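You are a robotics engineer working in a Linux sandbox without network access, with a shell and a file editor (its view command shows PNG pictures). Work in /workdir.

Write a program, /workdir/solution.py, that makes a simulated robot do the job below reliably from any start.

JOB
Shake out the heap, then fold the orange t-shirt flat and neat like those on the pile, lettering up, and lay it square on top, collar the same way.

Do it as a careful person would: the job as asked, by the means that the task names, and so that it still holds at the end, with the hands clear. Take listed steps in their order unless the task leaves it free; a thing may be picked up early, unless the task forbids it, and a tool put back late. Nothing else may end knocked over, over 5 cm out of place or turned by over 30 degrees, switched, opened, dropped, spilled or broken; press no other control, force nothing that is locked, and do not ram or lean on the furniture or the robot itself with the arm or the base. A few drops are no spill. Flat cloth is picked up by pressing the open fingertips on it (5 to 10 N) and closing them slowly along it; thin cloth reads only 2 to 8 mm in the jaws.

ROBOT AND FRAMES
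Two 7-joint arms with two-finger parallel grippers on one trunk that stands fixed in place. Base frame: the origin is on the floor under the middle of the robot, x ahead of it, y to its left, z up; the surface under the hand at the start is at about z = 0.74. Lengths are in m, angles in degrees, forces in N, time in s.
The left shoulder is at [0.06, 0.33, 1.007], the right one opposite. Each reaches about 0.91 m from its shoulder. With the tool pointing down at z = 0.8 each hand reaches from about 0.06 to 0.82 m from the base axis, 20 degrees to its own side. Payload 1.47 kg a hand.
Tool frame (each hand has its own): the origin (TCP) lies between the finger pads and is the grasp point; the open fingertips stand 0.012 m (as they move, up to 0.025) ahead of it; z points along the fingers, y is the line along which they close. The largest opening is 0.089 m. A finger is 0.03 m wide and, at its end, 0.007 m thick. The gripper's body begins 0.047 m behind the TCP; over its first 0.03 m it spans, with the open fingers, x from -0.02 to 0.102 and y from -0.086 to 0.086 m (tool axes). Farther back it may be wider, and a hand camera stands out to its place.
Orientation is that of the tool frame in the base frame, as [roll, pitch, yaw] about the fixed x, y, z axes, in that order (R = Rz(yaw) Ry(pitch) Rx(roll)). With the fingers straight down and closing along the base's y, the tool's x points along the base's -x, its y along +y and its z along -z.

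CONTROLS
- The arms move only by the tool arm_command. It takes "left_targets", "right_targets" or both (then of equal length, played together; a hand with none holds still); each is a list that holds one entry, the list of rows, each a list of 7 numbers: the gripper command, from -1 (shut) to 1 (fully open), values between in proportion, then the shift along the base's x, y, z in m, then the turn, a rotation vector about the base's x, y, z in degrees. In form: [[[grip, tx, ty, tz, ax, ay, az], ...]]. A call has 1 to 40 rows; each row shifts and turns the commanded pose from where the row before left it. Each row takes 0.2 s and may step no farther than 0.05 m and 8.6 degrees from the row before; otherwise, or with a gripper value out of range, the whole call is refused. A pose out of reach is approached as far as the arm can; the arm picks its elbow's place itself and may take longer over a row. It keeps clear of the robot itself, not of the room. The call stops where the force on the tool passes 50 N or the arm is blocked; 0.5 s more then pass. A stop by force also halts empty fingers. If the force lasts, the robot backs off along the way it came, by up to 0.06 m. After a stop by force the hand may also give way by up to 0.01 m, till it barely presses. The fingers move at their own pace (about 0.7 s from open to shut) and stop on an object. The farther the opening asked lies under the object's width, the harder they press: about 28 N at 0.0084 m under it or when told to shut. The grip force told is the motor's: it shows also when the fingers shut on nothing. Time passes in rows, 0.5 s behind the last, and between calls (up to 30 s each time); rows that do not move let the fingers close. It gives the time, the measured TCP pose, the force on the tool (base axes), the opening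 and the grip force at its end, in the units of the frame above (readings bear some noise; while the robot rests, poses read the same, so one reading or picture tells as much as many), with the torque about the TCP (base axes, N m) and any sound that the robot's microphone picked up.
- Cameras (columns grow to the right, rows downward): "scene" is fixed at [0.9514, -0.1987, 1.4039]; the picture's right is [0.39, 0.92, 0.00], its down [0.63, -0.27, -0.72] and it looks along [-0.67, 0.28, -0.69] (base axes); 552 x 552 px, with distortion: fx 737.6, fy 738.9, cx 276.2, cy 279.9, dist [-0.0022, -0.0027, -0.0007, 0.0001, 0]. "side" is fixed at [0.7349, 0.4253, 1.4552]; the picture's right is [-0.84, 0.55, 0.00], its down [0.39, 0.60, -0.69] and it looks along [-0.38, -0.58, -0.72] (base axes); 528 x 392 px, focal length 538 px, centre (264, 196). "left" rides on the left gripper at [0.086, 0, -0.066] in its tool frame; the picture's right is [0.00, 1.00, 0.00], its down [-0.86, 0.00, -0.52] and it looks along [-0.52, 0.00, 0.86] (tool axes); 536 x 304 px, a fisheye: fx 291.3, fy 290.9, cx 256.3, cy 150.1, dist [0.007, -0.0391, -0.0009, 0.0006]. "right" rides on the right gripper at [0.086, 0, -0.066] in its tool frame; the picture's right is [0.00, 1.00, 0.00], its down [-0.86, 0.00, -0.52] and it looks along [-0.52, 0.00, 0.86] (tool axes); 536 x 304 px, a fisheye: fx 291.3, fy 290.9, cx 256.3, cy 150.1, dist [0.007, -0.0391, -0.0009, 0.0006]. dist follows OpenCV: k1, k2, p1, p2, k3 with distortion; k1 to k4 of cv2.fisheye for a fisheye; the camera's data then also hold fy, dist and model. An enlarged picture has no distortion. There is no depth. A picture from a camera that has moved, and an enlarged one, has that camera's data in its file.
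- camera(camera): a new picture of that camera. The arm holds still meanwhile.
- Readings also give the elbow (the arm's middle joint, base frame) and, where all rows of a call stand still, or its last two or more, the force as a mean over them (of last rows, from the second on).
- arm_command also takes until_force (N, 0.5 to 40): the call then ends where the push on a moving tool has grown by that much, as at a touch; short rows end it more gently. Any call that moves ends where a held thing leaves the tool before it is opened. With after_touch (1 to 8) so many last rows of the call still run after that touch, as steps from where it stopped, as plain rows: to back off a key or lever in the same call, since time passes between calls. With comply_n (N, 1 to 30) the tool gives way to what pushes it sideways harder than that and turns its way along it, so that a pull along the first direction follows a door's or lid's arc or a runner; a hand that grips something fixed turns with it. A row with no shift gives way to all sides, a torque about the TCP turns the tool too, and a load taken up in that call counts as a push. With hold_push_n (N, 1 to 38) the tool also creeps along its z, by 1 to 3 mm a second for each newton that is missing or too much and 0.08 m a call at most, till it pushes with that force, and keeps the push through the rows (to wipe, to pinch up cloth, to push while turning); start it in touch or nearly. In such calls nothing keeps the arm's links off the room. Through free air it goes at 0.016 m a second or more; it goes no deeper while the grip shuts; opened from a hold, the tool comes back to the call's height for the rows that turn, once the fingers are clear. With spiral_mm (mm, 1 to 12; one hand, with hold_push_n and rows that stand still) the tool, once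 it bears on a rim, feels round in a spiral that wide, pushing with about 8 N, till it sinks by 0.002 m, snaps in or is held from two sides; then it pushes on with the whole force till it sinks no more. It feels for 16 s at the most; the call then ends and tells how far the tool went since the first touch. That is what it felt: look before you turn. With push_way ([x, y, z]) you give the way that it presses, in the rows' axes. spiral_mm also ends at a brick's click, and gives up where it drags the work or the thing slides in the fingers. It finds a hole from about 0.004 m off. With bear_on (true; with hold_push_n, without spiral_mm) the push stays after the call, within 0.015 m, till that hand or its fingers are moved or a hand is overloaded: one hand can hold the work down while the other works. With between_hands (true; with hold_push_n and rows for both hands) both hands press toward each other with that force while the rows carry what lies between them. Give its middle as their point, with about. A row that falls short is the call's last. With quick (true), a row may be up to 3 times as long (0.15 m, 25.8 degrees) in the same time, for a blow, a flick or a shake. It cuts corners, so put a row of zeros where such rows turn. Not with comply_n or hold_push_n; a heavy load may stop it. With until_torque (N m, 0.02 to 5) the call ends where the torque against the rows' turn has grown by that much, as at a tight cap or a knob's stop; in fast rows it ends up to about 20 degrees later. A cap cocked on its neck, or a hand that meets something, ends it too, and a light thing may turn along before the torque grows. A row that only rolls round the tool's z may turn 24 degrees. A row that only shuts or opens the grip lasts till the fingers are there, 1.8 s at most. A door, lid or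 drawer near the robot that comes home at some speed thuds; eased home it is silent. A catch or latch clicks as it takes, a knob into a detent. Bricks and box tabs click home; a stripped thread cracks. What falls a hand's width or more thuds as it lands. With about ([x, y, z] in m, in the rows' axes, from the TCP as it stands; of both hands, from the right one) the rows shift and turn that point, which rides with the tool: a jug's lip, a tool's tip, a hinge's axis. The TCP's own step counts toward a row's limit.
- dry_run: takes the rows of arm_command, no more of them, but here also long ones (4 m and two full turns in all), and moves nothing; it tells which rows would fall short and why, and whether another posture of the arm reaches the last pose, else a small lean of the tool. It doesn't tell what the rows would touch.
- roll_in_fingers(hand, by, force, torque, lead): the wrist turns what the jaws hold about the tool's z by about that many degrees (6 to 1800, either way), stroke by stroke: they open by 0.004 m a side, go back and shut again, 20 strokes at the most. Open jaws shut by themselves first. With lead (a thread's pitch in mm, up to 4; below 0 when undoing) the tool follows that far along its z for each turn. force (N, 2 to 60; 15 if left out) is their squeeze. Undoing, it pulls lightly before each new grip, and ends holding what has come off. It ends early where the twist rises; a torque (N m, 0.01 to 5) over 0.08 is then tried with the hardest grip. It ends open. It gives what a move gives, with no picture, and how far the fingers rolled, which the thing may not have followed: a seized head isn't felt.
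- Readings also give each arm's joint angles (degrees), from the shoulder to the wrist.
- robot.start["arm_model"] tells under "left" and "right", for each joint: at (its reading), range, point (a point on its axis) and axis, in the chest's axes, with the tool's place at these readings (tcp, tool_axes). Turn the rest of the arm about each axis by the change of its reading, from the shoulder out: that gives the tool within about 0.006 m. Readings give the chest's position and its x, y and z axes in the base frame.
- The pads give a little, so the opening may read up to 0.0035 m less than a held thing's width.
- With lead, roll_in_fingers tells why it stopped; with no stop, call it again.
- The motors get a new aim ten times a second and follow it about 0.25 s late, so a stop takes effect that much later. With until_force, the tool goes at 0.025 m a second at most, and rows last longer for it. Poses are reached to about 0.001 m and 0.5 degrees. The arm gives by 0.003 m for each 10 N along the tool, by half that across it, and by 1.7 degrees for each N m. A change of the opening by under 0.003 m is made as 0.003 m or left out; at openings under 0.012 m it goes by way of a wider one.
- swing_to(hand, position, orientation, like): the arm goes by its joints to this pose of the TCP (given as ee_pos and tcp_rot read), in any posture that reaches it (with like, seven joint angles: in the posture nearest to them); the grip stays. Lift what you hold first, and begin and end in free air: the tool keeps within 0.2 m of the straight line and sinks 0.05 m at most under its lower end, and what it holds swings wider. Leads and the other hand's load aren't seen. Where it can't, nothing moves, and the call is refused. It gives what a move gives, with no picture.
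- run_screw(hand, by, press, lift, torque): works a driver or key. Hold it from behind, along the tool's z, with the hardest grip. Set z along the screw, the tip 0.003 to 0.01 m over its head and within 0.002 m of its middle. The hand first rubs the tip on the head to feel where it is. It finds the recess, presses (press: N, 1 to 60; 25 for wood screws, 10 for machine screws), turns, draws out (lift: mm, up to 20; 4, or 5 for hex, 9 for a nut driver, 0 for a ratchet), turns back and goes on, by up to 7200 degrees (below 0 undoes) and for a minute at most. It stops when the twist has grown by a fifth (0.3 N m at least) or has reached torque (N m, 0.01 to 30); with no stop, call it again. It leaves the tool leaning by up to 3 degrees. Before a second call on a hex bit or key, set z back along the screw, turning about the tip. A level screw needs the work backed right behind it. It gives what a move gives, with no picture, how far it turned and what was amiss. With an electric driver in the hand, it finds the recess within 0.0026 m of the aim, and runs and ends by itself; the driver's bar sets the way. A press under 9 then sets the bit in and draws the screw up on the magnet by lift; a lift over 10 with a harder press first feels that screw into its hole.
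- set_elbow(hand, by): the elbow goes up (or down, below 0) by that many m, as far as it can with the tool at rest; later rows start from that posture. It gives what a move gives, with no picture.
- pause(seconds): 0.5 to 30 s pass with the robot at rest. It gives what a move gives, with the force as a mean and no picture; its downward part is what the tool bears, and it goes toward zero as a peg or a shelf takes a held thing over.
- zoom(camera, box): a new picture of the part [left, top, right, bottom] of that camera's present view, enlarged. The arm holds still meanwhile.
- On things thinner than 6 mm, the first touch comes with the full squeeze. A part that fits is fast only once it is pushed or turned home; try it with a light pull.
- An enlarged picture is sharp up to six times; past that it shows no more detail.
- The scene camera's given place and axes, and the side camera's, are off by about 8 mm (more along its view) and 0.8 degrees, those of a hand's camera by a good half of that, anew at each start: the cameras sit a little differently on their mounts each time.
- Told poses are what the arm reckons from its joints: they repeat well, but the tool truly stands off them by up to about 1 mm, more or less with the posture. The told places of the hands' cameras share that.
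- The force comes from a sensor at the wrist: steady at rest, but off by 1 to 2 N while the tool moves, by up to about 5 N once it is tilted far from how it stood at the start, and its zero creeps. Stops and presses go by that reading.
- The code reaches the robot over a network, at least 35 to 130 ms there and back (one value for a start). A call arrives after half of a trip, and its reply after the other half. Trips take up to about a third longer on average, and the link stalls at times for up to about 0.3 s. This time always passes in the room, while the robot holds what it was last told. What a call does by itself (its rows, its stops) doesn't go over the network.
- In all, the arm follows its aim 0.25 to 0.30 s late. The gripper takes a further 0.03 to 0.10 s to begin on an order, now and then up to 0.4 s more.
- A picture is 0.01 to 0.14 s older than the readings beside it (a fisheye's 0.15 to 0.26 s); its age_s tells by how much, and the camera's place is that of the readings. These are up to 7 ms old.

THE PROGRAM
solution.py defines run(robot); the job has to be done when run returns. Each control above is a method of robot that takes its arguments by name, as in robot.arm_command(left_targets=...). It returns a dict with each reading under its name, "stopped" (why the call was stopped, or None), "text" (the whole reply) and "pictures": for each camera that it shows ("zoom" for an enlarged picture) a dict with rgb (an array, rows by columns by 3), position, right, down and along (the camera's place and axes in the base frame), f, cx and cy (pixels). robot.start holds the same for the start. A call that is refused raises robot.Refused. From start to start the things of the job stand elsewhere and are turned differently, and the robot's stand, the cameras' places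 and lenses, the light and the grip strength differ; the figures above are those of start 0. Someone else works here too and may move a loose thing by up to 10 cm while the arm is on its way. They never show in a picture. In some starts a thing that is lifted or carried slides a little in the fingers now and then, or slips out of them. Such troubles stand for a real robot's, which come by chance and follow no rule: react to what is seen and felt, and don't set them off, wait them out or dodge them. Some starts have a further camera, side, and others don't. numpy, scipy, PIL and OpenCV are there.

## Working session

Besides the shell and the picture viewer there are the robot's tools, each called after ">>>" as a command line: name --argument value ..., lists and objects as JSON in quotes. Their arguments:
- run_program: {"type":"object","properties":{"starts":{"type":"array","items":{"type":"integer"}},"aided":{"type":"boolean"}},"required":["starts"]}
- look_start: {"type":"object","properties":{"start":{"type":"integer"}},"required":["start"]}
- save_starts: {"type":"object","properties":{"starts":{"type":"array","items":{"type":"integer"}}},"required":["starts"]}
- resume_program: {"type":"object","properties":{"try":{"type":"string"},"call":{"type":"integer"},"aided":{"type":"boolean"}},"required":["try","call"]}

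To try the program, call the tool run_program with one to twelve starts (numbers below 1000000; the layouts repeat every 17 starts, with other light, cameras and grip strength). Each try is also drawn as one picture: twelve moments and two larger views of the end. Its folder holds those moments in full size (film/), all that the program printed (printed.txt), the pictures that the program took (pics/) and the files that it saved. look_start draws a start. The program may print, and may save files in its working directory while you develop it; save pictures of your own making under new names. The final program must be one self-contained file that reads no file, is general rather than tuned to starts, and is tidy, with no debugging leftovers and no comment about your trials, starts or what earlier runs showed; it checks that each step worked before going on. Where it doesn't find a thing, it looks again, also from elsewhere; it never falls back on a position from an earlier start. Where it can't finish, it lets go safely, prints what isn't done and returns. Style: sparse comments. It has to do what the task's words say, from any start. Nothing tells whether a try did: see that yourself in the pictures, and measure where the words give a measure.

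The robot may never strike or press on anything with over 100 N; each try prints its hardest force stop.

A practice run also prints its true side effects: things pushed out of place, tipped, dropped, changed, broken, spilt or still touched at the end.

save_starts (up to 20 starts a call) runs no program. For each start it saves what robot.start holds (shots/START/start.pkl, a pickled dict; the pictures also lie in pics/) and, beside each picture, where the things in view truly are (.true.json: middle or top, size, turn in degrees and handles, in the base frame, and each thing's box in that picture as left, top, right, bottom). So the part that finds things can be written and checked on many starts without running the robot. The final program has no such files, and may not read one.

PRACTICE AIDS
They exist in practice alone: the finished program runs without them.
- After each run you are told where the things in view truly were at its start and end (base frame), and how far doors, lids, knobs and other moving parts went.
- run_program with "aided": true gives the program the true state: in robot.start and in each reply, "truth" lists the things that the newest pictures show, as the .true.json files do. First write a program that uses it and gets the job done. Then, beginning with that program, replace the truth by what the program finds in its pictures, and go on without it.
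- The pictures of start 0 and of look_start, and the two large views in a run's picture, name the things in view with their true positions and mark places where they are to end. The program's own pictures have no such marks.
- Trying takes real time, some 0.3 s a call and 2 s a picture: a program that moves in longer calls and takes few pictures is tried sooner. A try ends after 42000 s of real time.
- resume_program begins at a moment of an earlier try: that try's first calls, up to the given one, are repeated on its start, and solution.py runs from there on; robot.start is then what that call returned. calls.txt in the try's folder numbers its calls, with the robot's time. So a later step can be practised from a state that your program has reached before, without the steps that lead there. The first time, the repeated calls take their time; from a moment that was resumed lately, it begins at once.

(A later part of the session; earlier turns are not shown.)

```bash
cd /workdir; ls; ls runs | tail; wc -l src/*.py; cat dev/build.sh
```

```text
__pycache__
dev
pics
runs
shots
solution.py
src
start0
v
023_start10
023_start11
023_start14
023_start16
023_start3
023_start4
023_start5
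023_start7
023_start8
023_start9
  272 src/a_arms.py
  386 src/b_eyes.py
  441 src/c_job.py
    1 src/p.py
   65 src/v_b2.py
   27 src/v_b3.py
   37 src/v_ghost.py
   57 src/v_res.py
   68 src/y_mock.py
  130 src/z_dev.py
 1484 total
#!/bin/bash
cd /workdir/src; cat a_arms.py b_eyes.py c_job.py "$@" > ../solution.py
```

```bash
cd /workdir; cat src/a_arms.py
```

```text
"""Shake out a heaped t-shirt, fold it like those on the pile, and lay it on top of them."""
import contextlib

import cv2
import numpy as np
from scipy import ndimage
from scipy.spatial.transform import Rotation

HANDS = ("left", "right")
SIDE = {"left": 1, "right": -1}
OTHER = {"left": "right", "right": "left"}
OPEN, SHUT = 0.089, 0.0
TABLE = 0.74
REACH = 0.625
ELBOW_Y = -0.41
MAST = np.array([-0.09, 0.0])
USUAL = {"left": np.array([35.0, 0, 0, 60, 0, 98, 20]), "right": np.array([41.0, 45, -81, 55, 47, 108, -18])}


class Trouble(Exception):
    """A step did not go as planned."""


def require(good, complaint):
    if not good:
        raise Trouble(complaint)


def norm(v):
    return np.linalg.norm(v, axis=-1)


def unit(v):
    return np.asarray(v, float) / max(norm(v), 1e-9)


def heading(degrees):
    return np.array([np.cos(np.radians(degrees)), np.sin(np.radians(degrees))])


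def bearing(v):
    return float(np.degrees(np.arctan2(v[1], v[0])))


def wrap(degrees, period=360.0):
    return (degrees + period / 2) % period - period / 2


def turned(degrees):
    return cv2.Rodrigues(np.radians(np.asarray(degrees, float)))[0]


def turn_between(a, b):
    return Rotation.from_matrix(b @ a.T).as_rotvec(degrees=True)


def pose(p, yaw, lean=(0, 0), width=np.nan):
    """x, y, z, the fingers' lean toward x and y, the bearing of the camera's side, the opening (nan keeps it)."""
    return np.r_[p, lean, yaw, width]


def rotation(s):
    return turned([s[4], -s[3], 0]) @ turned([0, 0, s[5]]) * [1, -1, -1]


def pose_of(p, r, yaw):
    """The pose with tool axes r, its bearing counted in the turn nearest to yaw."""
    lean = np.degrees(np.arccos(np.clip(-r[2, 2], -1, 1))) * unit(r[:2, 2])
    return pose(p, yaw + wrap(bearing((turned([-lean[1], lean[0], 0]) @ r)[:2, 0]) - yaw), lean)


class Chain:
    """One arm's kinematics, to foresee its reach, its joint speeds and where its elbow goes."""

    def __init__(self, model, start):
        chest, frame = np.array(start["chest position"]), np.array(start["chest axes"])
        self.zero, self.limits = np.array(model["at"]), np.array(model["range"])
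        self.points, self.tcp = np.array(model["point"]) @ frame + chest, np.array(model["tcp"]) @ frame + chest
        self.axes, self.frame = np.array([unit(v) for v in model["axis"]]) @ frame, (np.array(model["tool_axes"]) @ frame).T
        self.shoulder = self.points[0]

    def forward(self, q):
        r, t, points, axes = np.eye(3), np.zeros(3), [], []
        for point, axis, angle in zip(self.points, self.axes, q - self.zero):
            turn = turned(axis * angle)
            points.append(r @ point + t)
            axes.append(r @ axis)
            r, t = r @ turn, t + r @ (point - turn @ point)
        return r @ self.tcp + t, r @ self.frame, np.array(points), np.array(axes)

    def linear(self, q, s):
        tcp, frame, points, axes = self.forward(q)
        miss = np.r_[s[:3] - tcp, 0.3 * cv2.Rodrigues(rotation(s) @ frame.T)[0].ravel()]
        return np.vstack([np.cross(axes, tcp - points).T, 0.3 * axes.T]), miss

    def solve(self, q, s, rounds=40):
        for _ in range(rounds):
            jacobian, miss = self.linear(q, s)
            if norm(miss) < 1e-3:
                break
            step = np.degrees(jacobian.T @ np.linalg.solve(jacobian @ jacobian.T + 5e-5 * np.eye(6), miss))
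            q = np.clip(q + step * min(1, 7 / abs(step).max()), *self.limits.T)
        return q

    def follow(self, q, path):
        return np.array([q := self.solve(q, s, 8) for s in path])

    def margins(self, q):
        """How far a posture is from the mast, joint limits and straight joints, and the right elbow from the rack, as lengths."""
        points, axes = self.forward(q)[2:]
        angles = np.r_[abs(self.limits.T - q).min(0) - [15, 10, 15, 3, 10, 10, 0], max(q[3] - 42, 0), abs(q[5]) - 10]
        rack = [(points[3] - 0.12 * axes[3])[1] - ELBOW_Y, 0.003 * (q[1] - 22)] if self.shoulder[1] < 0 else []
        return np.r_[norm(points[3, :2] - MAST) - 0.08, 0.003 * angles, rack]

    def body(self, q):
        """Eight points along the forearm, then three along the hand."""
        tcp, frame, points = self.forward(q)[:3]
        return np.vstack([np.linspace(points[3], points[5], 8), tcp - np.outer([0.1, 0.17, 0.25], frame[:, 2])])

    def swivels(self, q, s):
        """Other postures for the same pose, with the elbow ever further to either side."""
        for way in (1, -1):
            other, last = q, way * np.linalg.svd(self.linear(q, s)[0])[2][-1]
            for _ in range(6):
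                idle = np.linalg.svd(self.linear(other, s)[0])[2][-1]
                last = idle * np.sign(idle @ last)
                other = self.solve(other + 21 * last, s)
                yield other

    def leaned(self, s):
        """The pose, leaning outward as far as its reach needs."""
        leans = s[3:5] + np.arange(0, 90, 1.0)[:, None] * unit(s[:2] - self.shoulder[:2])
        tilt = np.radians(norm(leans))
        z = np.c_[np.radians(leans) * np.sinc(tilt / np.pi)[:, None], -np.cos(tilt)]
        wrist = s[:3] - 0.247 * z - self.shoulder
        stretch = np.hypot((wrist * z).sum(1), norm(np.cross(wrist, z)) - 0.076)
        return np.r_[s[:3], leans[np.argmin(np.maximum(stretch, REACH))], s[5:]]


class Arms:
    """Moves both hands along legs: dicts of poses by hand, with an optional row length (step) and least number of rows."""

    def __init__(self, robot):
        self.robot, self.last = robot, robot.start
        self.chain = {h: Chain(robot.start["arm_model"][h], robot.start) for h in HANDS}
        self.holding, self.at = set(), {h: pose(self.pos(h), 0, width=OPEN) for h in HANDS}
        self.resync()

    def pos(self, h):
        return np.array(self.last[h + "_ee_pos"], float)

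    def rot(self, h):
        return Rotation.from_euler("xyz", self.last[h + "_tcp_rot"], degrees=True).as_matrix()

    def width(self, h):
        return self.last[h + "_width"]

    def joints(self, h):
        return np.array(self.last[h + "_joint angles"], float)

    def here(self, h, by=(0, 0, 0), width=np.nan):
        return np.r_[self.pos(h) + by, self.at[h][3:6], width]

    def resync(self):
        for h in HANDS:
            self.at[h][:6] = pose_of(self.pos(h), self.rot(h), SIDE[h] * (self.joints(h)[6] - 20))[:6]

    def trace(self, hands, legs):
        """Closely spaced poses of the hands along each leg, and their last goals."""
        at, parts = {h: self.here(h, width=self.at[h][6]) for h in hands}, []
        for leg in legs:
            goal = {h: np.where(np.isnan(leg.get(h, at[h])), at[h], leg.get(h, at[h])) for h in hands}
            n = 2 + int(max(max(norm(way[:3]) / 0.02, abs(way[3:6]).max() / 8) for way in (goal[h] - at[h] for h in hands)))
            parts.append({h: np.array([self.chain[h].leaned(s) for s in np.linspace(at[h], goal[h], n)]) for h in hands})
            at = goal
        return parts, at

    def rows(self, hands, legs, quick):
        """Rows for each hand, slow enough for its joints."""
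        longest, sharpest = (0.12, 22.0) if quick else (0.045, 7.5)
        (parts, goals), q, paths = self.trace(hands, legs), {h: self.joints(h) for h in hands}, {h: [] for h in hands}
        self.at.update(goals)
        for leg, part in zip(legs, parts):
            efforts = []
            for h in hands:
                joints, step = self.chain[h].follow(q[h], part[h]), np.diff(part[h], axis=0)
                q[h] = joints[-1]
                efforts += [norm(step[:, :3]) / leg.get("step", longest), np.hypot(norm(step[:, 3:5]), step[:, 5]) / sharpest,
                            abs(np.diff(joints, axis=0))[:, :4].max(1) / 18, np.full(len(step), leg.get("rows", 0.5) / len(step))]
            total = np.r_[0, np.max(efforts, axis=0).cumsum()]
            marks = np.linspace(0, total[-1], int(np.ceil(total[-1] - 0.02)) + 1)[1:]
            for h in hands:
                poses = np.array([np.interp(marks, total, column) for column in part[h].T]).T
                if not leg.get("ramp"):
                    poses[:, 6] = part[h][-1, 6]
                paths[h] += list(poses)
        rows = {h: [] for h in hands}
        for h in hands:
            p, r = self.pos(h), self.rot(h)
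            for s in paths[h]:
                turn = turn_between(r, rotation(s))
                turn *= min(1.0, 1.13 * sharpest / max(norm(turn), 1e-9))
                rows[h].append(np.r_[np.clip(2 * s[6] / OPEN - 1, -1, 1), s[:3] - p, turn].tolist())
                p, r = s[:3], turned(turn) @ r
        return rows

    def move(self, *legs, guard=True, **options):
        hands = [h for h in HANDS if any(h in leg for leg in legs)]
        options["quick"] = not options
        if guard and options["quick"]:
            self.mind_elbows(legs, len(legs) == 1 and not self.holding)
        rows = self.rows(hands, legs, options["quick"])
        for k in range(0, len(rows[hands[0]]), 40):
            self.last = self.robot.arm_command(**{h + "_targets": [rows[h][k:k + 40]] for h in hands}, **options)
            stopped = self.last["stopped"]
            if stopped and "until_force" in options and "as much as was asked" in stopped:
                return
            if stopped:
                raise Trouble(stopped)
        if any(norm(self.pos(h) - self.at[h][:3]) > 0.03 for h in hands) and "hold_push_n" not in options:
            raise Trouble("a hand fell short of its place")
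        if any(self.width(h) < 0.0008 for h in self.holding):
            raise Trouble("the cloth slipped out")

    def gap(self, joints):
        """The least room left between the two arms in a series of postures."""
        left, right = (np.array([self.chain[h].body(q) for q in joints[h]]) for h in HANDS)
        apart = norm(left[:, :, None] - right[:, None])
        return min(apart[:, :, :8].min() - 0.125, apart.min() - 0.09)

    def mind_elbows(self, legs, shortcut=False):
        """Swing the arms to better postures if these legs would lead them into tight ones; with shortcut, to the first leg's end."""
        parts = self.trace(HANDS, legs)[0]
        paths = {h: np.vstack([parts[0][h][:1]] + [part[h][:0:-3][::-1] for part in parts]) for h in HANDS}
        joints = {h: self.chain[h].follow(self.joints(h), paths[h]) for h in HANDS}
        for h in sorted((h for h in HANDS if any(h in leg for leg in legs)), key=lambda h: -parts[0][h][-1, 0]):
            chain, q = self.chain[h], self.joints(h)

            def cost(own):
                margins = np.r_[np.min([chain.margins(r) for r in own], axis=0), self.gap({**joints, h: own})]
                return norm(np.maximum(0.025 - margins, 0)) + 2e-5 * norm(own[0] - q)

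            now = cost(joints[h])
            if now < (0.045 if self.holding else 0.022) or h in self.holding and self.pos(h)[2] < TABLE + 0.15:
                continue
            options = []
            for k in {0, shortcut * len(parts[0][h][:0:-3])}:
                for other in (*chain.swivels(joints[h][k], paths[h][k]), chain.solve(USUAL[h], paths[h][k])):
                    if self.gap({h: np.linspace(q, other, 8), OTHER[h]: [self.joints(OTHER[h])]}) > 0.09:
                        own = np.vstack([np.tile(other, (k, 1)), chain.follow(other, paths[h][k:])])
                        options.append((cost(own), k, own))
            best, k, own = min(options, key=lambda option: option[0], default=(now, 0, None))
            if best < now - 0.005 and self.swing(h, paths[h][k], own[0]):
                joints[h] = own

    def settle(self, h):
        """Return an arm's elbow to its usual place if it has wandered."""
        s = self.here(h)
        usual = self.chain[h].solve(USUAL[h], s)
        if norm(usual - self.joints(h)) > 25:
            self.swing(h, s, usual)

    def swing(self, h, s, q):
        angles = Rotation.from_matrix(rotation(s)).as_euler("xyz", degrees=True)
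        try:
            self.last = self.robot.swing_to(hand=h, position=s[:3].tolist(), orientation=angles.tolist(), like=q.tolist())
        except self.robot.Refused:
            return False
        if self.last["stopped"]:
            raise Trouble(self.last["stopped"])
        self.at[h] = np.r_[s[:6], self.at[h][6]]
        return True
```

```bash
cd /workdir; cat src/c_job.py
```

```text
TIPS = 0.026
PINCH = 0.046
GRIP = 0.052
BOW = {"left": 33, "right": 51}
FUSSY_UNTIL, LAST_REDO, LAST_STEP = 450, 660, 900
LOOK = pose([0.44, 0.0, 1.35], 0, (29, 0), OPEN)
PARK = pose([0.64, -0.30, 1.12], 0, width=OPEN)
MARK = pose([0.52, -0.15, 0.87], -90, (0, 40), OPEN)
HANG = {"left": np.array([0.66, 0.0]), "right": np.array([0.64, 0.06])}
TRAIL = {"left": np.array([0.40, 0.22]), "right": np.array([0.50, -0.24])}
WATCH = {"left": pose([0.55, 0.24, 1.17], 118, 18 * heading(-62), OPEN), "right": pose([0.56, -0.16, 1.17], -122, 18 * heading(58), OPEN)}


def possible(check, *arguments):
    try:
        return check(*arguments)
    except Trouble:
        return None


def shaken(top, size=0.08):
    low = {h: s - [0, 0, size, 0, 0, 0, 0] for h, s in top.items()}
    return [top, low, low, top, top, low, low, top, top]


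def bowed(leg, chain):
    """The leg with both hands leaning forward about the line of their fingertips, as far as the right one's reach needs."""
    tips = {h: leg[h][:3] + TIPS * rotation(leg[h])[:, 2] for h in HANDS}
    for angle in range(0, BOW["right"] + 1, 3):
        axes = {h: turned(min(angle, BOW[h]) * unit(tips["right"] - tips["left"])) @ rotation(leg[h]) for h in HANDS}
        poses = {h: pose_of(tips[h] - TIPS * axes[h][:, 2], axes[h], leg[h][5]) for h in HANDS}
        if norm((chain.leaned(poses["right"]) - poses["right"])[3:5]) < 2.5:
            break
    return {**leg, **poses}


class Hold:
    """Both hands on the cloth, placed by the middle between their fingertips and the bearing square to their line."""

    def __init__(self, spots, yaws):
        line = spots["left"] - spots["right"]
        self.middle, self.span, self.ahead = spots["right"] + line / 2, norm(line), wrap(bearing(line) - 90)
        self.yaws, self.splay = {h: yaws[h] - self.ahead for h in HANDS}, dict.fromkeys(HANDS, 0)

    def leg(self, middle, height, ahead=0.0, lean=0.0, **more):
        for h in HANDS:
            outward = heading(ahead + 90 * SIDE[h])
            place = [*middle + outward * self.span / 2, TABLE + height + 0.00013 * self.splay[h]]
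            s = pose(place, ahead + self.yaws[h], lean * heading(ahead) - self.splay[h] * outward)
            s[:3] -= TIPS * rotation(s)[:, 2]
            more[h] = s
        return more

    def carry(self, first, middle, height, ahead=0.0):
        """Lift to a first height, then go to a place, turning on the way."""
        shares = np.linspace(0, 1, int(abs(ahead - self.ahead) / 30) + 2)
        return [self.leg(self.middle + k * (middle - self.middle), first + k * (height - first), self.ahead + k * (ahead - self.ahead), step=0.09) for k in shares]

    def lay(self, end, way, depth, drag, ahead=0.0, base=0.0, tuck=0.0, rest=3):
        """Let cloth that hangs by depth touch down and trail behind the hands as they travel to the end."""
        back, travel = -way * heading(ahead), depth + drag
        tuck = min(tuck, max(0, 230 * (end[0] - 0.41)))
        return [self.leg(end + back * far, base + height, ahead, -way * tuck * share, **more) for far, height, share, more in (
            (travel, depth + 0.025, 0.5, {"step": 0.09}), (travel, depth + 0.025, 0.5, {"rows": rest}), (travel - 0.025, depth - 0.005, 0.5, {}),
            (0.06, 0.037, 1, {"step": 0.065}), (0, 0.014, 1, {"step": 0.035}))]


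class Job:
    def __init__(self, robot):
        self.robot, self.arms = robot, Arms(robot)
        self.offset, self.folds, self.tries, self.setbacks = np.zeros(2), 0, 0, 0
        self.done = self.on_pile = False
        self.pile = self.table = None

    def picture(self):
        pic = self.robot.zoom(camera="left", box=[106, 0, 406, 300])["pictures"]["zoom"]
        return {**pic, "position": np.asarray(pic["position"]) - [*self.offset, 0]}

    def begin(self):
        """Bring the right elbow away from the rack, check the camera, and find the table's edges and the pile."""
        arms = self.arms
        if arms.joints("right")[1] < 22:
            arms.move({"right": pose([0.58, -0.12, arms.pos("right")[2]], 160), "left": pose([0.45, 0.22, 1.15], -130)}, guard=False)
            s = pose([0.58, -0.18, 1.1], 0)
            arms.swing("right", s, arms.chain["right"].solve(np.array([85.0, 50, -85, 85, 55, 85, 0]), s))
            arms.resync()
        for aside in ([0, 0], [0.14, -0.02], [-0.1, -0.02]):
            arms.move({"left": LOOK, "right": MARK + [*aside, 0, 0, 0, 0, 0]})
            offset = camera_offset(self.picture(), arms.pos("right"), arms.rot("right"))
            if offset is not None:
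                self.offset = offset
                break
        arms.move({"right": PARK})
        self.table = Table(self.picture())
        self.find_pile()

    def look_at(self, y):
        if self.arms.pos("right")[1] > 0.15:
            self.arms.move({"right": PARK + [0, 0.25, 0, 0, 0, 0, 0]})
        self.arms.move({"left": LOOK + [0, y, 0, 0, 0, 0, 0], "right": PARK})
        for h in HANDS:
            self.arms.settle(h)
        return self.picture()

    def find_pile(self, shirt=np.zeros(SHAPE, bool)):
        for y in ([self.pile.frame.origin[1]] if self.pile else []) + [0.36, 0.55, 0.15]:
            pile = possible(Pile, self.look_at(y), self.table, shirt)
            if pile and not pile.whole:
                pile = possible(Pile, self.look_at(pile.frame.origin[1]), self.table, shirt)
            if pile:
                break
        require(pile, "the pile wasn't found")
        self.pile = pile
        self.centre = self.table.right + min((pile.corners[:, 1].min() - self.table.right) / 2, 0.275)
        self.free = (self.table.inset > 0.02) & (ndimage.distance_transform_edt(~painted(pile.corners)) * CELL > 0.025)

    def survey(self, places=(0, 0.3, -0.12)):
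        for y in places:
            pic = self.look_at(y)
            if not self.pile.stands(self.robot.camera(camera="left")["pictures"]["left"]):
                self.find_pile()
            view = View(pic, self.table, self.pile)
            if view.area > 0.008:
                break
        return view

    def tip(self, view, way):
        """The outermost place in a direction where the cloth can be pinched, and its outward bearing."""
        points = GRID[view.cloth & self.free]
        require(len(points) > 50, "no cloth in view")
        return view.inside(points[np.argmax(points @ way)], 0.02)

    def stance(self, h, spot, yaw, lift, opening, tilt=0.0):
        """The pose with both fingertips at a height over a spot; it tilts about their line as far as the reach needs."""
        out = spot - self.arms.chain[h].shoulder[:2]
        way = heading(yaw) * np.sign(heading(yaw) @ out or 1)
        tilt = np.radians(min(np.arange(tilt, 46), key=lambda t: max(norm(out - 0.27 * np.sin(np.radians(t)) * way), 0.69)))
        ahead = 0.0265 - 1.6 * opening ** 2
        place = spot - way * (ahead * np.sin(tilt) - 0.012 * np.cos(tilt) * min(1, tilt / 0.2))
        return pose([*place, TABLE + ahead * np.cos(tilt) + 0.012 * np.sin(tilt) + lift], yaw, np.degrees(tilt) * way, opening)

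    def within_reach(self, h, spot, yaw):
        """A yaw near the wanted one from which the hand can tilt toward a far spot."""
        out = spot - self.arms.chain[h].shoulder[:2]
        off = wrap(yaw - bearing(out), 180)
        return yaw - off + np.clip(off, -40, 40) if norm(out) > 0.69 else yaw

    def pinch(self, spots, yaws, then=(), tilts=None, aside=None, opening=PINCH, height=0.005, press=7, closing=4):
        """Press the open fingertips on the cloth and close them along it."""
        arms = self.arms
        above, down = ({h: self.stance(h, spots[h], yaws[h], height + lift, opening, tilts[h] if tilts else 0.0) for h in spots} for lift in (0.085, 0))
        legs = [{**above, **(aside or {})}, {**down, "step": 0.045}]
        arms.mind_elbows([*legs, *then], shortcut=True)
        arms.move(*legs, guard=False)
        arms.move({**{h: arms.here(h) for h in spots}, "rows": 2}, {**{h: arms.here(h, width=SHUT) for h in spots}, "rows": closing, "ramp": True}, hold_push_n=press)
        if any(arms.width(h) > 0.018 for h in spots):
            arms.move({h: arms.here(h, width=SHUT) for h in spots}, hold_push_n=press)
        arms.holding |= {h for h in spots if arms.width(h) > 0.0015}
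        require(arms.holding >= set(spots), "a pinch missed the cloth")

    def hold_for(self, points):
        """The left hand at the hem and the right at the shoulder, closing across their line with their cameras outward."""
        spots, ahead = dict(zip(HANDS, points)), wrap(bearing(points[0] - points[1]) - 90)
        yaws = {h: self.within_reach(h, spots[h], np.clip(ahead + 90 * SIDE[h], -125, 125)) for h in HANDS}
        return spots, yaws, Hold(spots, yaws)

    def let_go(self, onward=np.zeros(2), hands=HANDS):
        """Open and leave onward, so that the pinched ridge falls flat in that direction."""
        arms = self.arms
        arms.holding -= set(hands)
        arms.move(*[{**{h: arms.here(h, [*far * onward, up], width) for h in hands}, "rows": 2}
                    for far, up, width in ((0, 0, 0.028), (0.035, 0.022, 0.032), (0.04, 0.11, 0.05))], guard=False)

    def hang_length(self, h):
        """How far the shirt hangs below a hand, as the other hand's camera sees it."""
        pic, top = self.robot.camera(camera=OTHER[h])["pictures"][OTHER[h]], self.arms.pos(h)
        across = heading(bearing(top[:2] - pic["position"][:2]) + 90)
        depth, aside = np.meshgrid(np.arange(0, 0.64, CELL), np.arange(-0.16, 0.16, CELL), indexing="ij")
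        cloth = orangeness(lookup(pic, pic["rgb"], top + np.dstack([aside[..., None] * across, -depth]))) > 0.65
        return float(np.clip(depth[largest(ndimage.binary_opening(cloth, iterations=2))].max(initial=0), 0.3, 0.6))

    def take_lowest(self, h):
        """Shake the shirt by one hand, trail its lowest point on the table, and pinch that with the other."""
        arms, other = self.arms, OTHER[h]

        def held(place, height, **more):
            return {h: pose([*place, TABLE + height], 90 * SIDE[h]), **more}

        hang = held(HANG[h], 0.64)
        arms.move({h: arms.here(h, [0, 0, 0.12])}, {**hang, other: WATCH[other], "step": 0.1}, *shaken(hang), {**hang, "rows": 2})
        length, way = self.hang_length(h), unit(HANG[h] - TRAIL[h])
        height = np.clip(length - 0.29, 0.11, 0.29)
        arms.move(held(HANG[h], length, step=0.1), held(HANG[h] - 0.13 * way, length - 0.08, step=0.08), held(TRAIL[h], height, step=0.08))
        pic = self.robot.camera(camera=other)["pictures"][other]
        spot, outward = self.tip(View(pic, self.table, self.pile, (GRID - TRAIL[h]) @ way > 0.08), way)
        away = TRAIL[h] - way * np.clip(0.24 - norm(spot - TRAIL[h]), 0, 0.05)
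        require(norm(spot - away) > 0.19, "the shirt's lowest point lies under the hand")
        yaw = bearing(way) + np.clip(wrap(outward - bearing(way)), -40, 40)
        self.pinch({other: spot}, {other: self.within_reach(other, spot, yaw)}, aside=held(away, max(0.1, height - norm(away - TRAIL[h]))), height=0.007)
        return length

    def pick_up(self, view, way=None, h=None):
        """Pinch the shirt by its tip in a direction, else by its outermost one, or by its middle if it lies on the pile."""
        points, height = GRID[view.cloth & self.free], 0.012
        if len(points) > 600:
            middle = view.points.mean(0)
            way = way or bearing(points[np.argmax(norm(points - middle))] - middle) + 100 * self.setbacks
            spot, yaw = self.tip(view, heading(way))
        else:
            require(self.on_pile, "the shirt isn't in view")
            spot, yaw, height = self.pile.frame.world([0.06, 0.06]), 90, PILE_TOP - TABLE + 0.018
        h = h or ("right" if spot[1] < 0.12 else "left")
        aside = {OTHER[h]: WATCH["left"] if h == "right" else PARK}
        self.pinch({h: spot}, {h: self.within_reach(h, spot, wrap(yaw, 180))}, aside=aside, opening=0.056, height=height)

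    def untangle(self):
        """Pass the shirt from hand to hand by its lowest point until the two hold it stretched from corner to corner."""
        arms, place = self.arms, np.array([0.6, 0.0])
        h = min(arms.holding)
        for turn in range(6):
            length = self.take_lowest(h)
            if length > (0.54 if turn < 3 else 0.5):
                hold = Hold({g: arms.pos(g)[:2] for g in HANDS}, {g: arms.at[g][5] for g in HANDS})
                hold.yaws, hold.span = {g: 90 * SIDE[g] for g in HANDS}, length - 0.18
                arms.move({g: arms.here(g, [0, 0, 0.08]) for g in HANDS}, hold.leg(place, 0.45, step=0.09))
                hold.span = 0.62
                arms.move(hold.leg(place, 0.45), until_force=3.0)
                hold.span = norm(arms.pos("left") - arms.pos("right")) - 0.012
                if hold.span > 0.49:
                    return hold
                hold.span -= 0.1
                arms.move(hold.leg(place, 0.45))
            arms.holding.discard(h)
            arms.move({h: arms.here(h, width=OPEN), "rows": 2}, {h: arms.here(h, [0, 0.03 * SIDE[h], 0.06])}, guard=False)
            h = OTHER[h]
        raise Trouble("the shirt stays tangled")

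    def lay_doubled(self, hold):
        """Lay the stretched shirt down, doubled as it hangs, and spread it by one side.

        If that can't be done with the hem in the left hand, take it up again: by a hem corner with the left, or a sleeve with the right.
        """
        end = np.array([0.74, max(self.centre, self.table.right + hold.span / 2)])
        legs = shaken(hold.leg(np.array([0.55, end[1]]), 0.45)) + hold.lay(end, 1, 0.33, 0.08)[:-1]
        hold.span -= 0.06
        self.arms.move(*legs, hold.leg(end, 0.05, step=0.04))
        self.let_go()
        view = self.survey()
        doubled = Doubled(view, end)

        def find(uv):
            place = doubled.world(uv)
            if min(norm(uv - p) for p in doubled.held) < 0.06:
                near = GRID[view.cloth & self.free & (abs(GRID[..., 0] - end[0]) < 0.045)]
                return view.inside(near[np.argmax(near[:, 1] * np.sign(place[1] - end[1]))], 0.02)[0] if len(near) else None
            if doubled.exposed(uv):
                return view.inside(view.rim_near(place), 0.022)[0]

        if doubled.miss > 0.015:
            return self.pick_up(view, 180, "left")
        for side in (-1, 1):
            corners = HEM * [side, 1], SHOULDER * [side, 1]
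            points, flap = [find(uv) for uv in corners], doubled.flap(corners[side < 0])
            if doubled.smooth and self.handy(points):
                printed = (norm(GRID[view.ink] - doubled.world(LETTERING)) < 0.08).sum() > 60
                return self.spread(points, doubled.world(np.array([0, 0.3]), flap), printed == (doubled.flap(LETTERING) == flap))
        h, corner = ("left", HEM) if doubled.exposed(HEM) else ("right", SLEEVE * [-1, 1])
        self.pick_up(view, bearing(doubled.world(corner) - end), h)

    def handy(self, points):
        """Whether the left hand can take the first of two points and the right the second."""
        return all(p is not None and sample(self.free, p) for p in points) and abs(bearing(points[0] - points[1]) - 90) < 70

    def spread(self, points, body, face_up):
        """Hang the shirt by the hem and shoulder of one side, shake it, and lay it flat across the table with its print up."""
        spots, yaws, hold = self.hold_for(points)
        beyond = (body - hold.middle) @ heading(hold.ahead) > 0
        way = -1 if beyond == face_up else 1
        place, end = (np.array([x, self.centre + 0.01]) for x in (0.55, 0.71 if way > 0 else 0.38))
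        lift = hold.leg(hold.middle, 0.08, hold.ahead)
        hold.span = 0.385
        rise = [lift, *hold.carry(0.2, place, 0.48)[1:]]
        self.pinch(spots, yaws, rise + hold.lay(end, way, 0.41, 0.08, tuck=14))
        self.arms.move(*rise)
        hold.span = 0.46
        self.arms.move(hold.leg(place, 0.48), until_force=2.5)
        hold.span = norm(self.arms.pos("left") - self.arms.pos("right")) - 0.015
        self.arms.move(*shaken(hold.leg(place, 0.5)), *hold.lay(end, way, 0.41, 0.08, tuck=14))
        self.let_go(way * heading(0))

    def clear_side(self, view):
        """For a shirt that lies roughly open, what it takes to spread it again by its clearer side."""
        frame, overlap = view.place(OUTLINE)
        options = []
        for side in (1, -1):
            corners = frame.world([HEM * [side, 1], SHOULDER * [side, 1]])
            near = view.points[norm(view.points - corners[0]) < 0.08]
            if len(near):
                found = [near[np.argmax(near @ unit(corners[0] - frame.world([side * 0.1, 0.075])))], view.rim_near(corners[1])]
                points = [view.inside(found[0], 0.028)[0], view.inside(found[1], 0.02)[0]]
                if self.handy(points):
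                    options.append((norm(found - corners).sum() + 0.06 * (1 - view.sleeve(frame, side)), points))
        miss, points = min(options, key=lambda option: option[0], default=(1, None))
        require(overlap > 0.7 and miss < 0.11, "neither side is clear")
        return points, frame.world([0, 0.24]), view.lettering(frame) is not None

    def fold_grips(self, flat, side, second):
        """The places to pinch at the hem and shoulder for a side's fold, and how far their middle is from the shirt's."""
        ends = flat.ends(flat.second_fold(side) if second else flat.first_fold(side))
        up, insets = unit(ends[1] - ends[0]), np.arange(0.024, 0.06, 0.004)[:, None]
        lines = [line[sample(self.free, line)] for line in (ends[0] + insets * up, ends[1] - insets * up)]
        require(all(map(len, lines)), "the shirt lies over an edge")
        points = [line[0] for line in lines]
        return points, (points[0] + points[1] - ends[0] - ends[1]) / 2

    def fold_side(self, points, aside, way, second):
        """Lift the shirt along a fold line and lay it down again so that the side and sleeve end up beneath.

        For the first fold the whole shirt hangs, which also opens its other side; for the second it stays on the table.
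        """
        spots, yaws, hold = self.hold_for(points)
        ahead = hold.ahead * second
        legs = [hold.leg(hold.middle - way * 0.015 * heading(hold.ahead), 0.04, hold.ahead)]
        if second:
            legs += hold.lay(hold.middle, way, 0.16, 0.015, ahead, tuck=22)
        else:
            legs += hold.lay(np.array([0.545 + 0.105 * way, self.centre + aside[1]]), way, 0.365, 0.06, tuck=22)
        self.pinch(spots, yaws, legs)
        self.arms.move(*legs)
        self.let_go(way * heading(ahead))
        self.folds = 1 + second

    def stack(self, frame, view):
        """Lift the strip by its middle, so that it hangs folded in half, and lay it on the pile.

        The hands pinch through all layers and then turn their fingers toward each other, which keeps the sides from swinging open.
        """
        self.find_pile(ndimage.binary_dilation(view.cloth, iterations=3))
        pile, chain = self.pile.frame, self.arms.chain["right"]
        spots, yaws = {h: frame.world([-SIDE[h] * GRIP, 0]) for h in HANDS}, dict.fromkeys(HANDS, frame.angle + 90)
        hold = Hold(spots, yaws)
        hold.span, hold.splay = hold.span + 0.004, {"left": 14, "right": 54}
        spots["right"] = spots["right"] + 0.01 * frame.axes[0]
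        drag = np.clip(0.875 - norm(pile.world([GRIP, 0.12]) - chain.shoulder[:2]), -0.006, 0.035)
        for opening in (0.065, 0.088):
            ridge = opening / 2 - 0.007
            legs = hold.carry(0.26, pile.world([0.03, 0.06]), 0.29, pile.angle)
            legs += hold.lay(pile.world([0, ridge - 0.116]), -1, 0.24 - ridge, drag, pile.angle, PILE_TOP - TABLE + 0.008, rest=6)
            legs = [bowed(leg, chain) for leg in legs]
            if self.arms.holding:
                self.let_go()
            self.pinch(spots, yaws, legs, tilts={"left": 0, "right": 30}, opening=opening, height=0.007, press=10, closing=8)
            if min(map(self.arms.width, HANDS)) > 0.0055:
                break
        self.on_pile = True
        self.arms.move(*legs)
        self.let_go(-1.4 * pile.axes[1])
        worst = self.pile.faults(self.look_at(pile.origin[1]), self.table).max()
        require(worst < (1 if self.arms.last["clock"] < FUSSY_UNTIL else 1.15), "the shirt doesn't lie neat and square on the pile")
        require(self.survey([0]).area < 0.004, "there is still cloth beside the pile")

    def fold_on(self, view, folds):
        """Make the next fold, if the shirt lies fit for one."""
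        flat = possible(Flat, view) if view.area > 0.085 else None
        if not flat:
            return False
        frame = possible(flat.middle) if folds == 2 else None
        if frame:
            self.stack(frame, view)
            self.done = True
            return True
        for second in [True] * (folds == 1) + [False] * (self.tries < 5):
            for side in sorted((1, -1), key=lambda side: not flat.open[side]):
                grips = possible(self.fold_grips, flat, side, second) if flat.open[side] or folds == 2 else None
                if grips:
                    self.fold_side(*grips, np.sign(side * flat.frame.axes[0, 0]), second)
                    return True
        return False

    def advance(self):
        """Take the next step that the shirt's state calls for."""
        folds, self.folds = self.folds, 0
        if not self.pile:
            return self.begin()
        if not self.arms.holding:
            view = self.survey()
            self.tries += 1
            if self.fold_on(view, folds):
                return
            clear = possible(self.clear_side, view) if view.area > 0.1 and self.tries < 4 else None
            if clear:
                return self.spread(*clear)
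            self.pick_up(view)
        self.tries = 0
        hold = self.untangle()
        self.on_pile = False
        self.lay_doubled(hold)

    def take_stock(self):
        self.arms.last = self.robot.pause(seconds=0.8)
        self.arms.resync()

    def release(self, keep=()):
        if self.arms.holding or any(self.arms.pos(h)[2] < TABLE + 0.12 for h in HANDS):
            self.let_go(hands=[h for h in HANDS if h not in keep])

    def recover(self):
        """After trouble, keep at most one hand on the cloth, and only if the shirt is off the table already."""
        arms = self.arms
        self.take_stock()
        self.setbacks += 1
        lifted = [h for h in HANDS if h in arms.holding and arms.width(h) > 0.0015 and arms.pos(h)[2] > TABLE + 0.12]
        self.release(keep=lifted[:1] if self.setbacks % 3 else [])

    def put_down(self):
        """Lower whatever is still held to the table and let go."""
        arms = self.arms
        self.take_stock()
        if arms.holding:
            possible(arms.move, {h: pose([*arms.pos(h)[:2], TABLE + 0.09], arms.at[h][5]) for h in arms.holding})
        self.release()


def run(robot):
    job, complaint = Job(robot), None
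    while not job.done and job.setbacks < 30 and job.arms.last["clock"] < (LAST_REDO if job.on_pile else LAST_STEP):
        try:
            if complaint:
                job.recover()
            complaint = None
            job.advance()
        except (Trouble, robot.Refused) as trouble:
            complaint = str(trouble)
    if job.done:
        print("The shirt lies folded on the pile.")
        return
    with contextlib.suppress(Trouble, robot.Refused):
        job.put_down()
    print(f"Not done: the shirt is not neatly folded on the pile ({complaint or 'time is up'}).")
```

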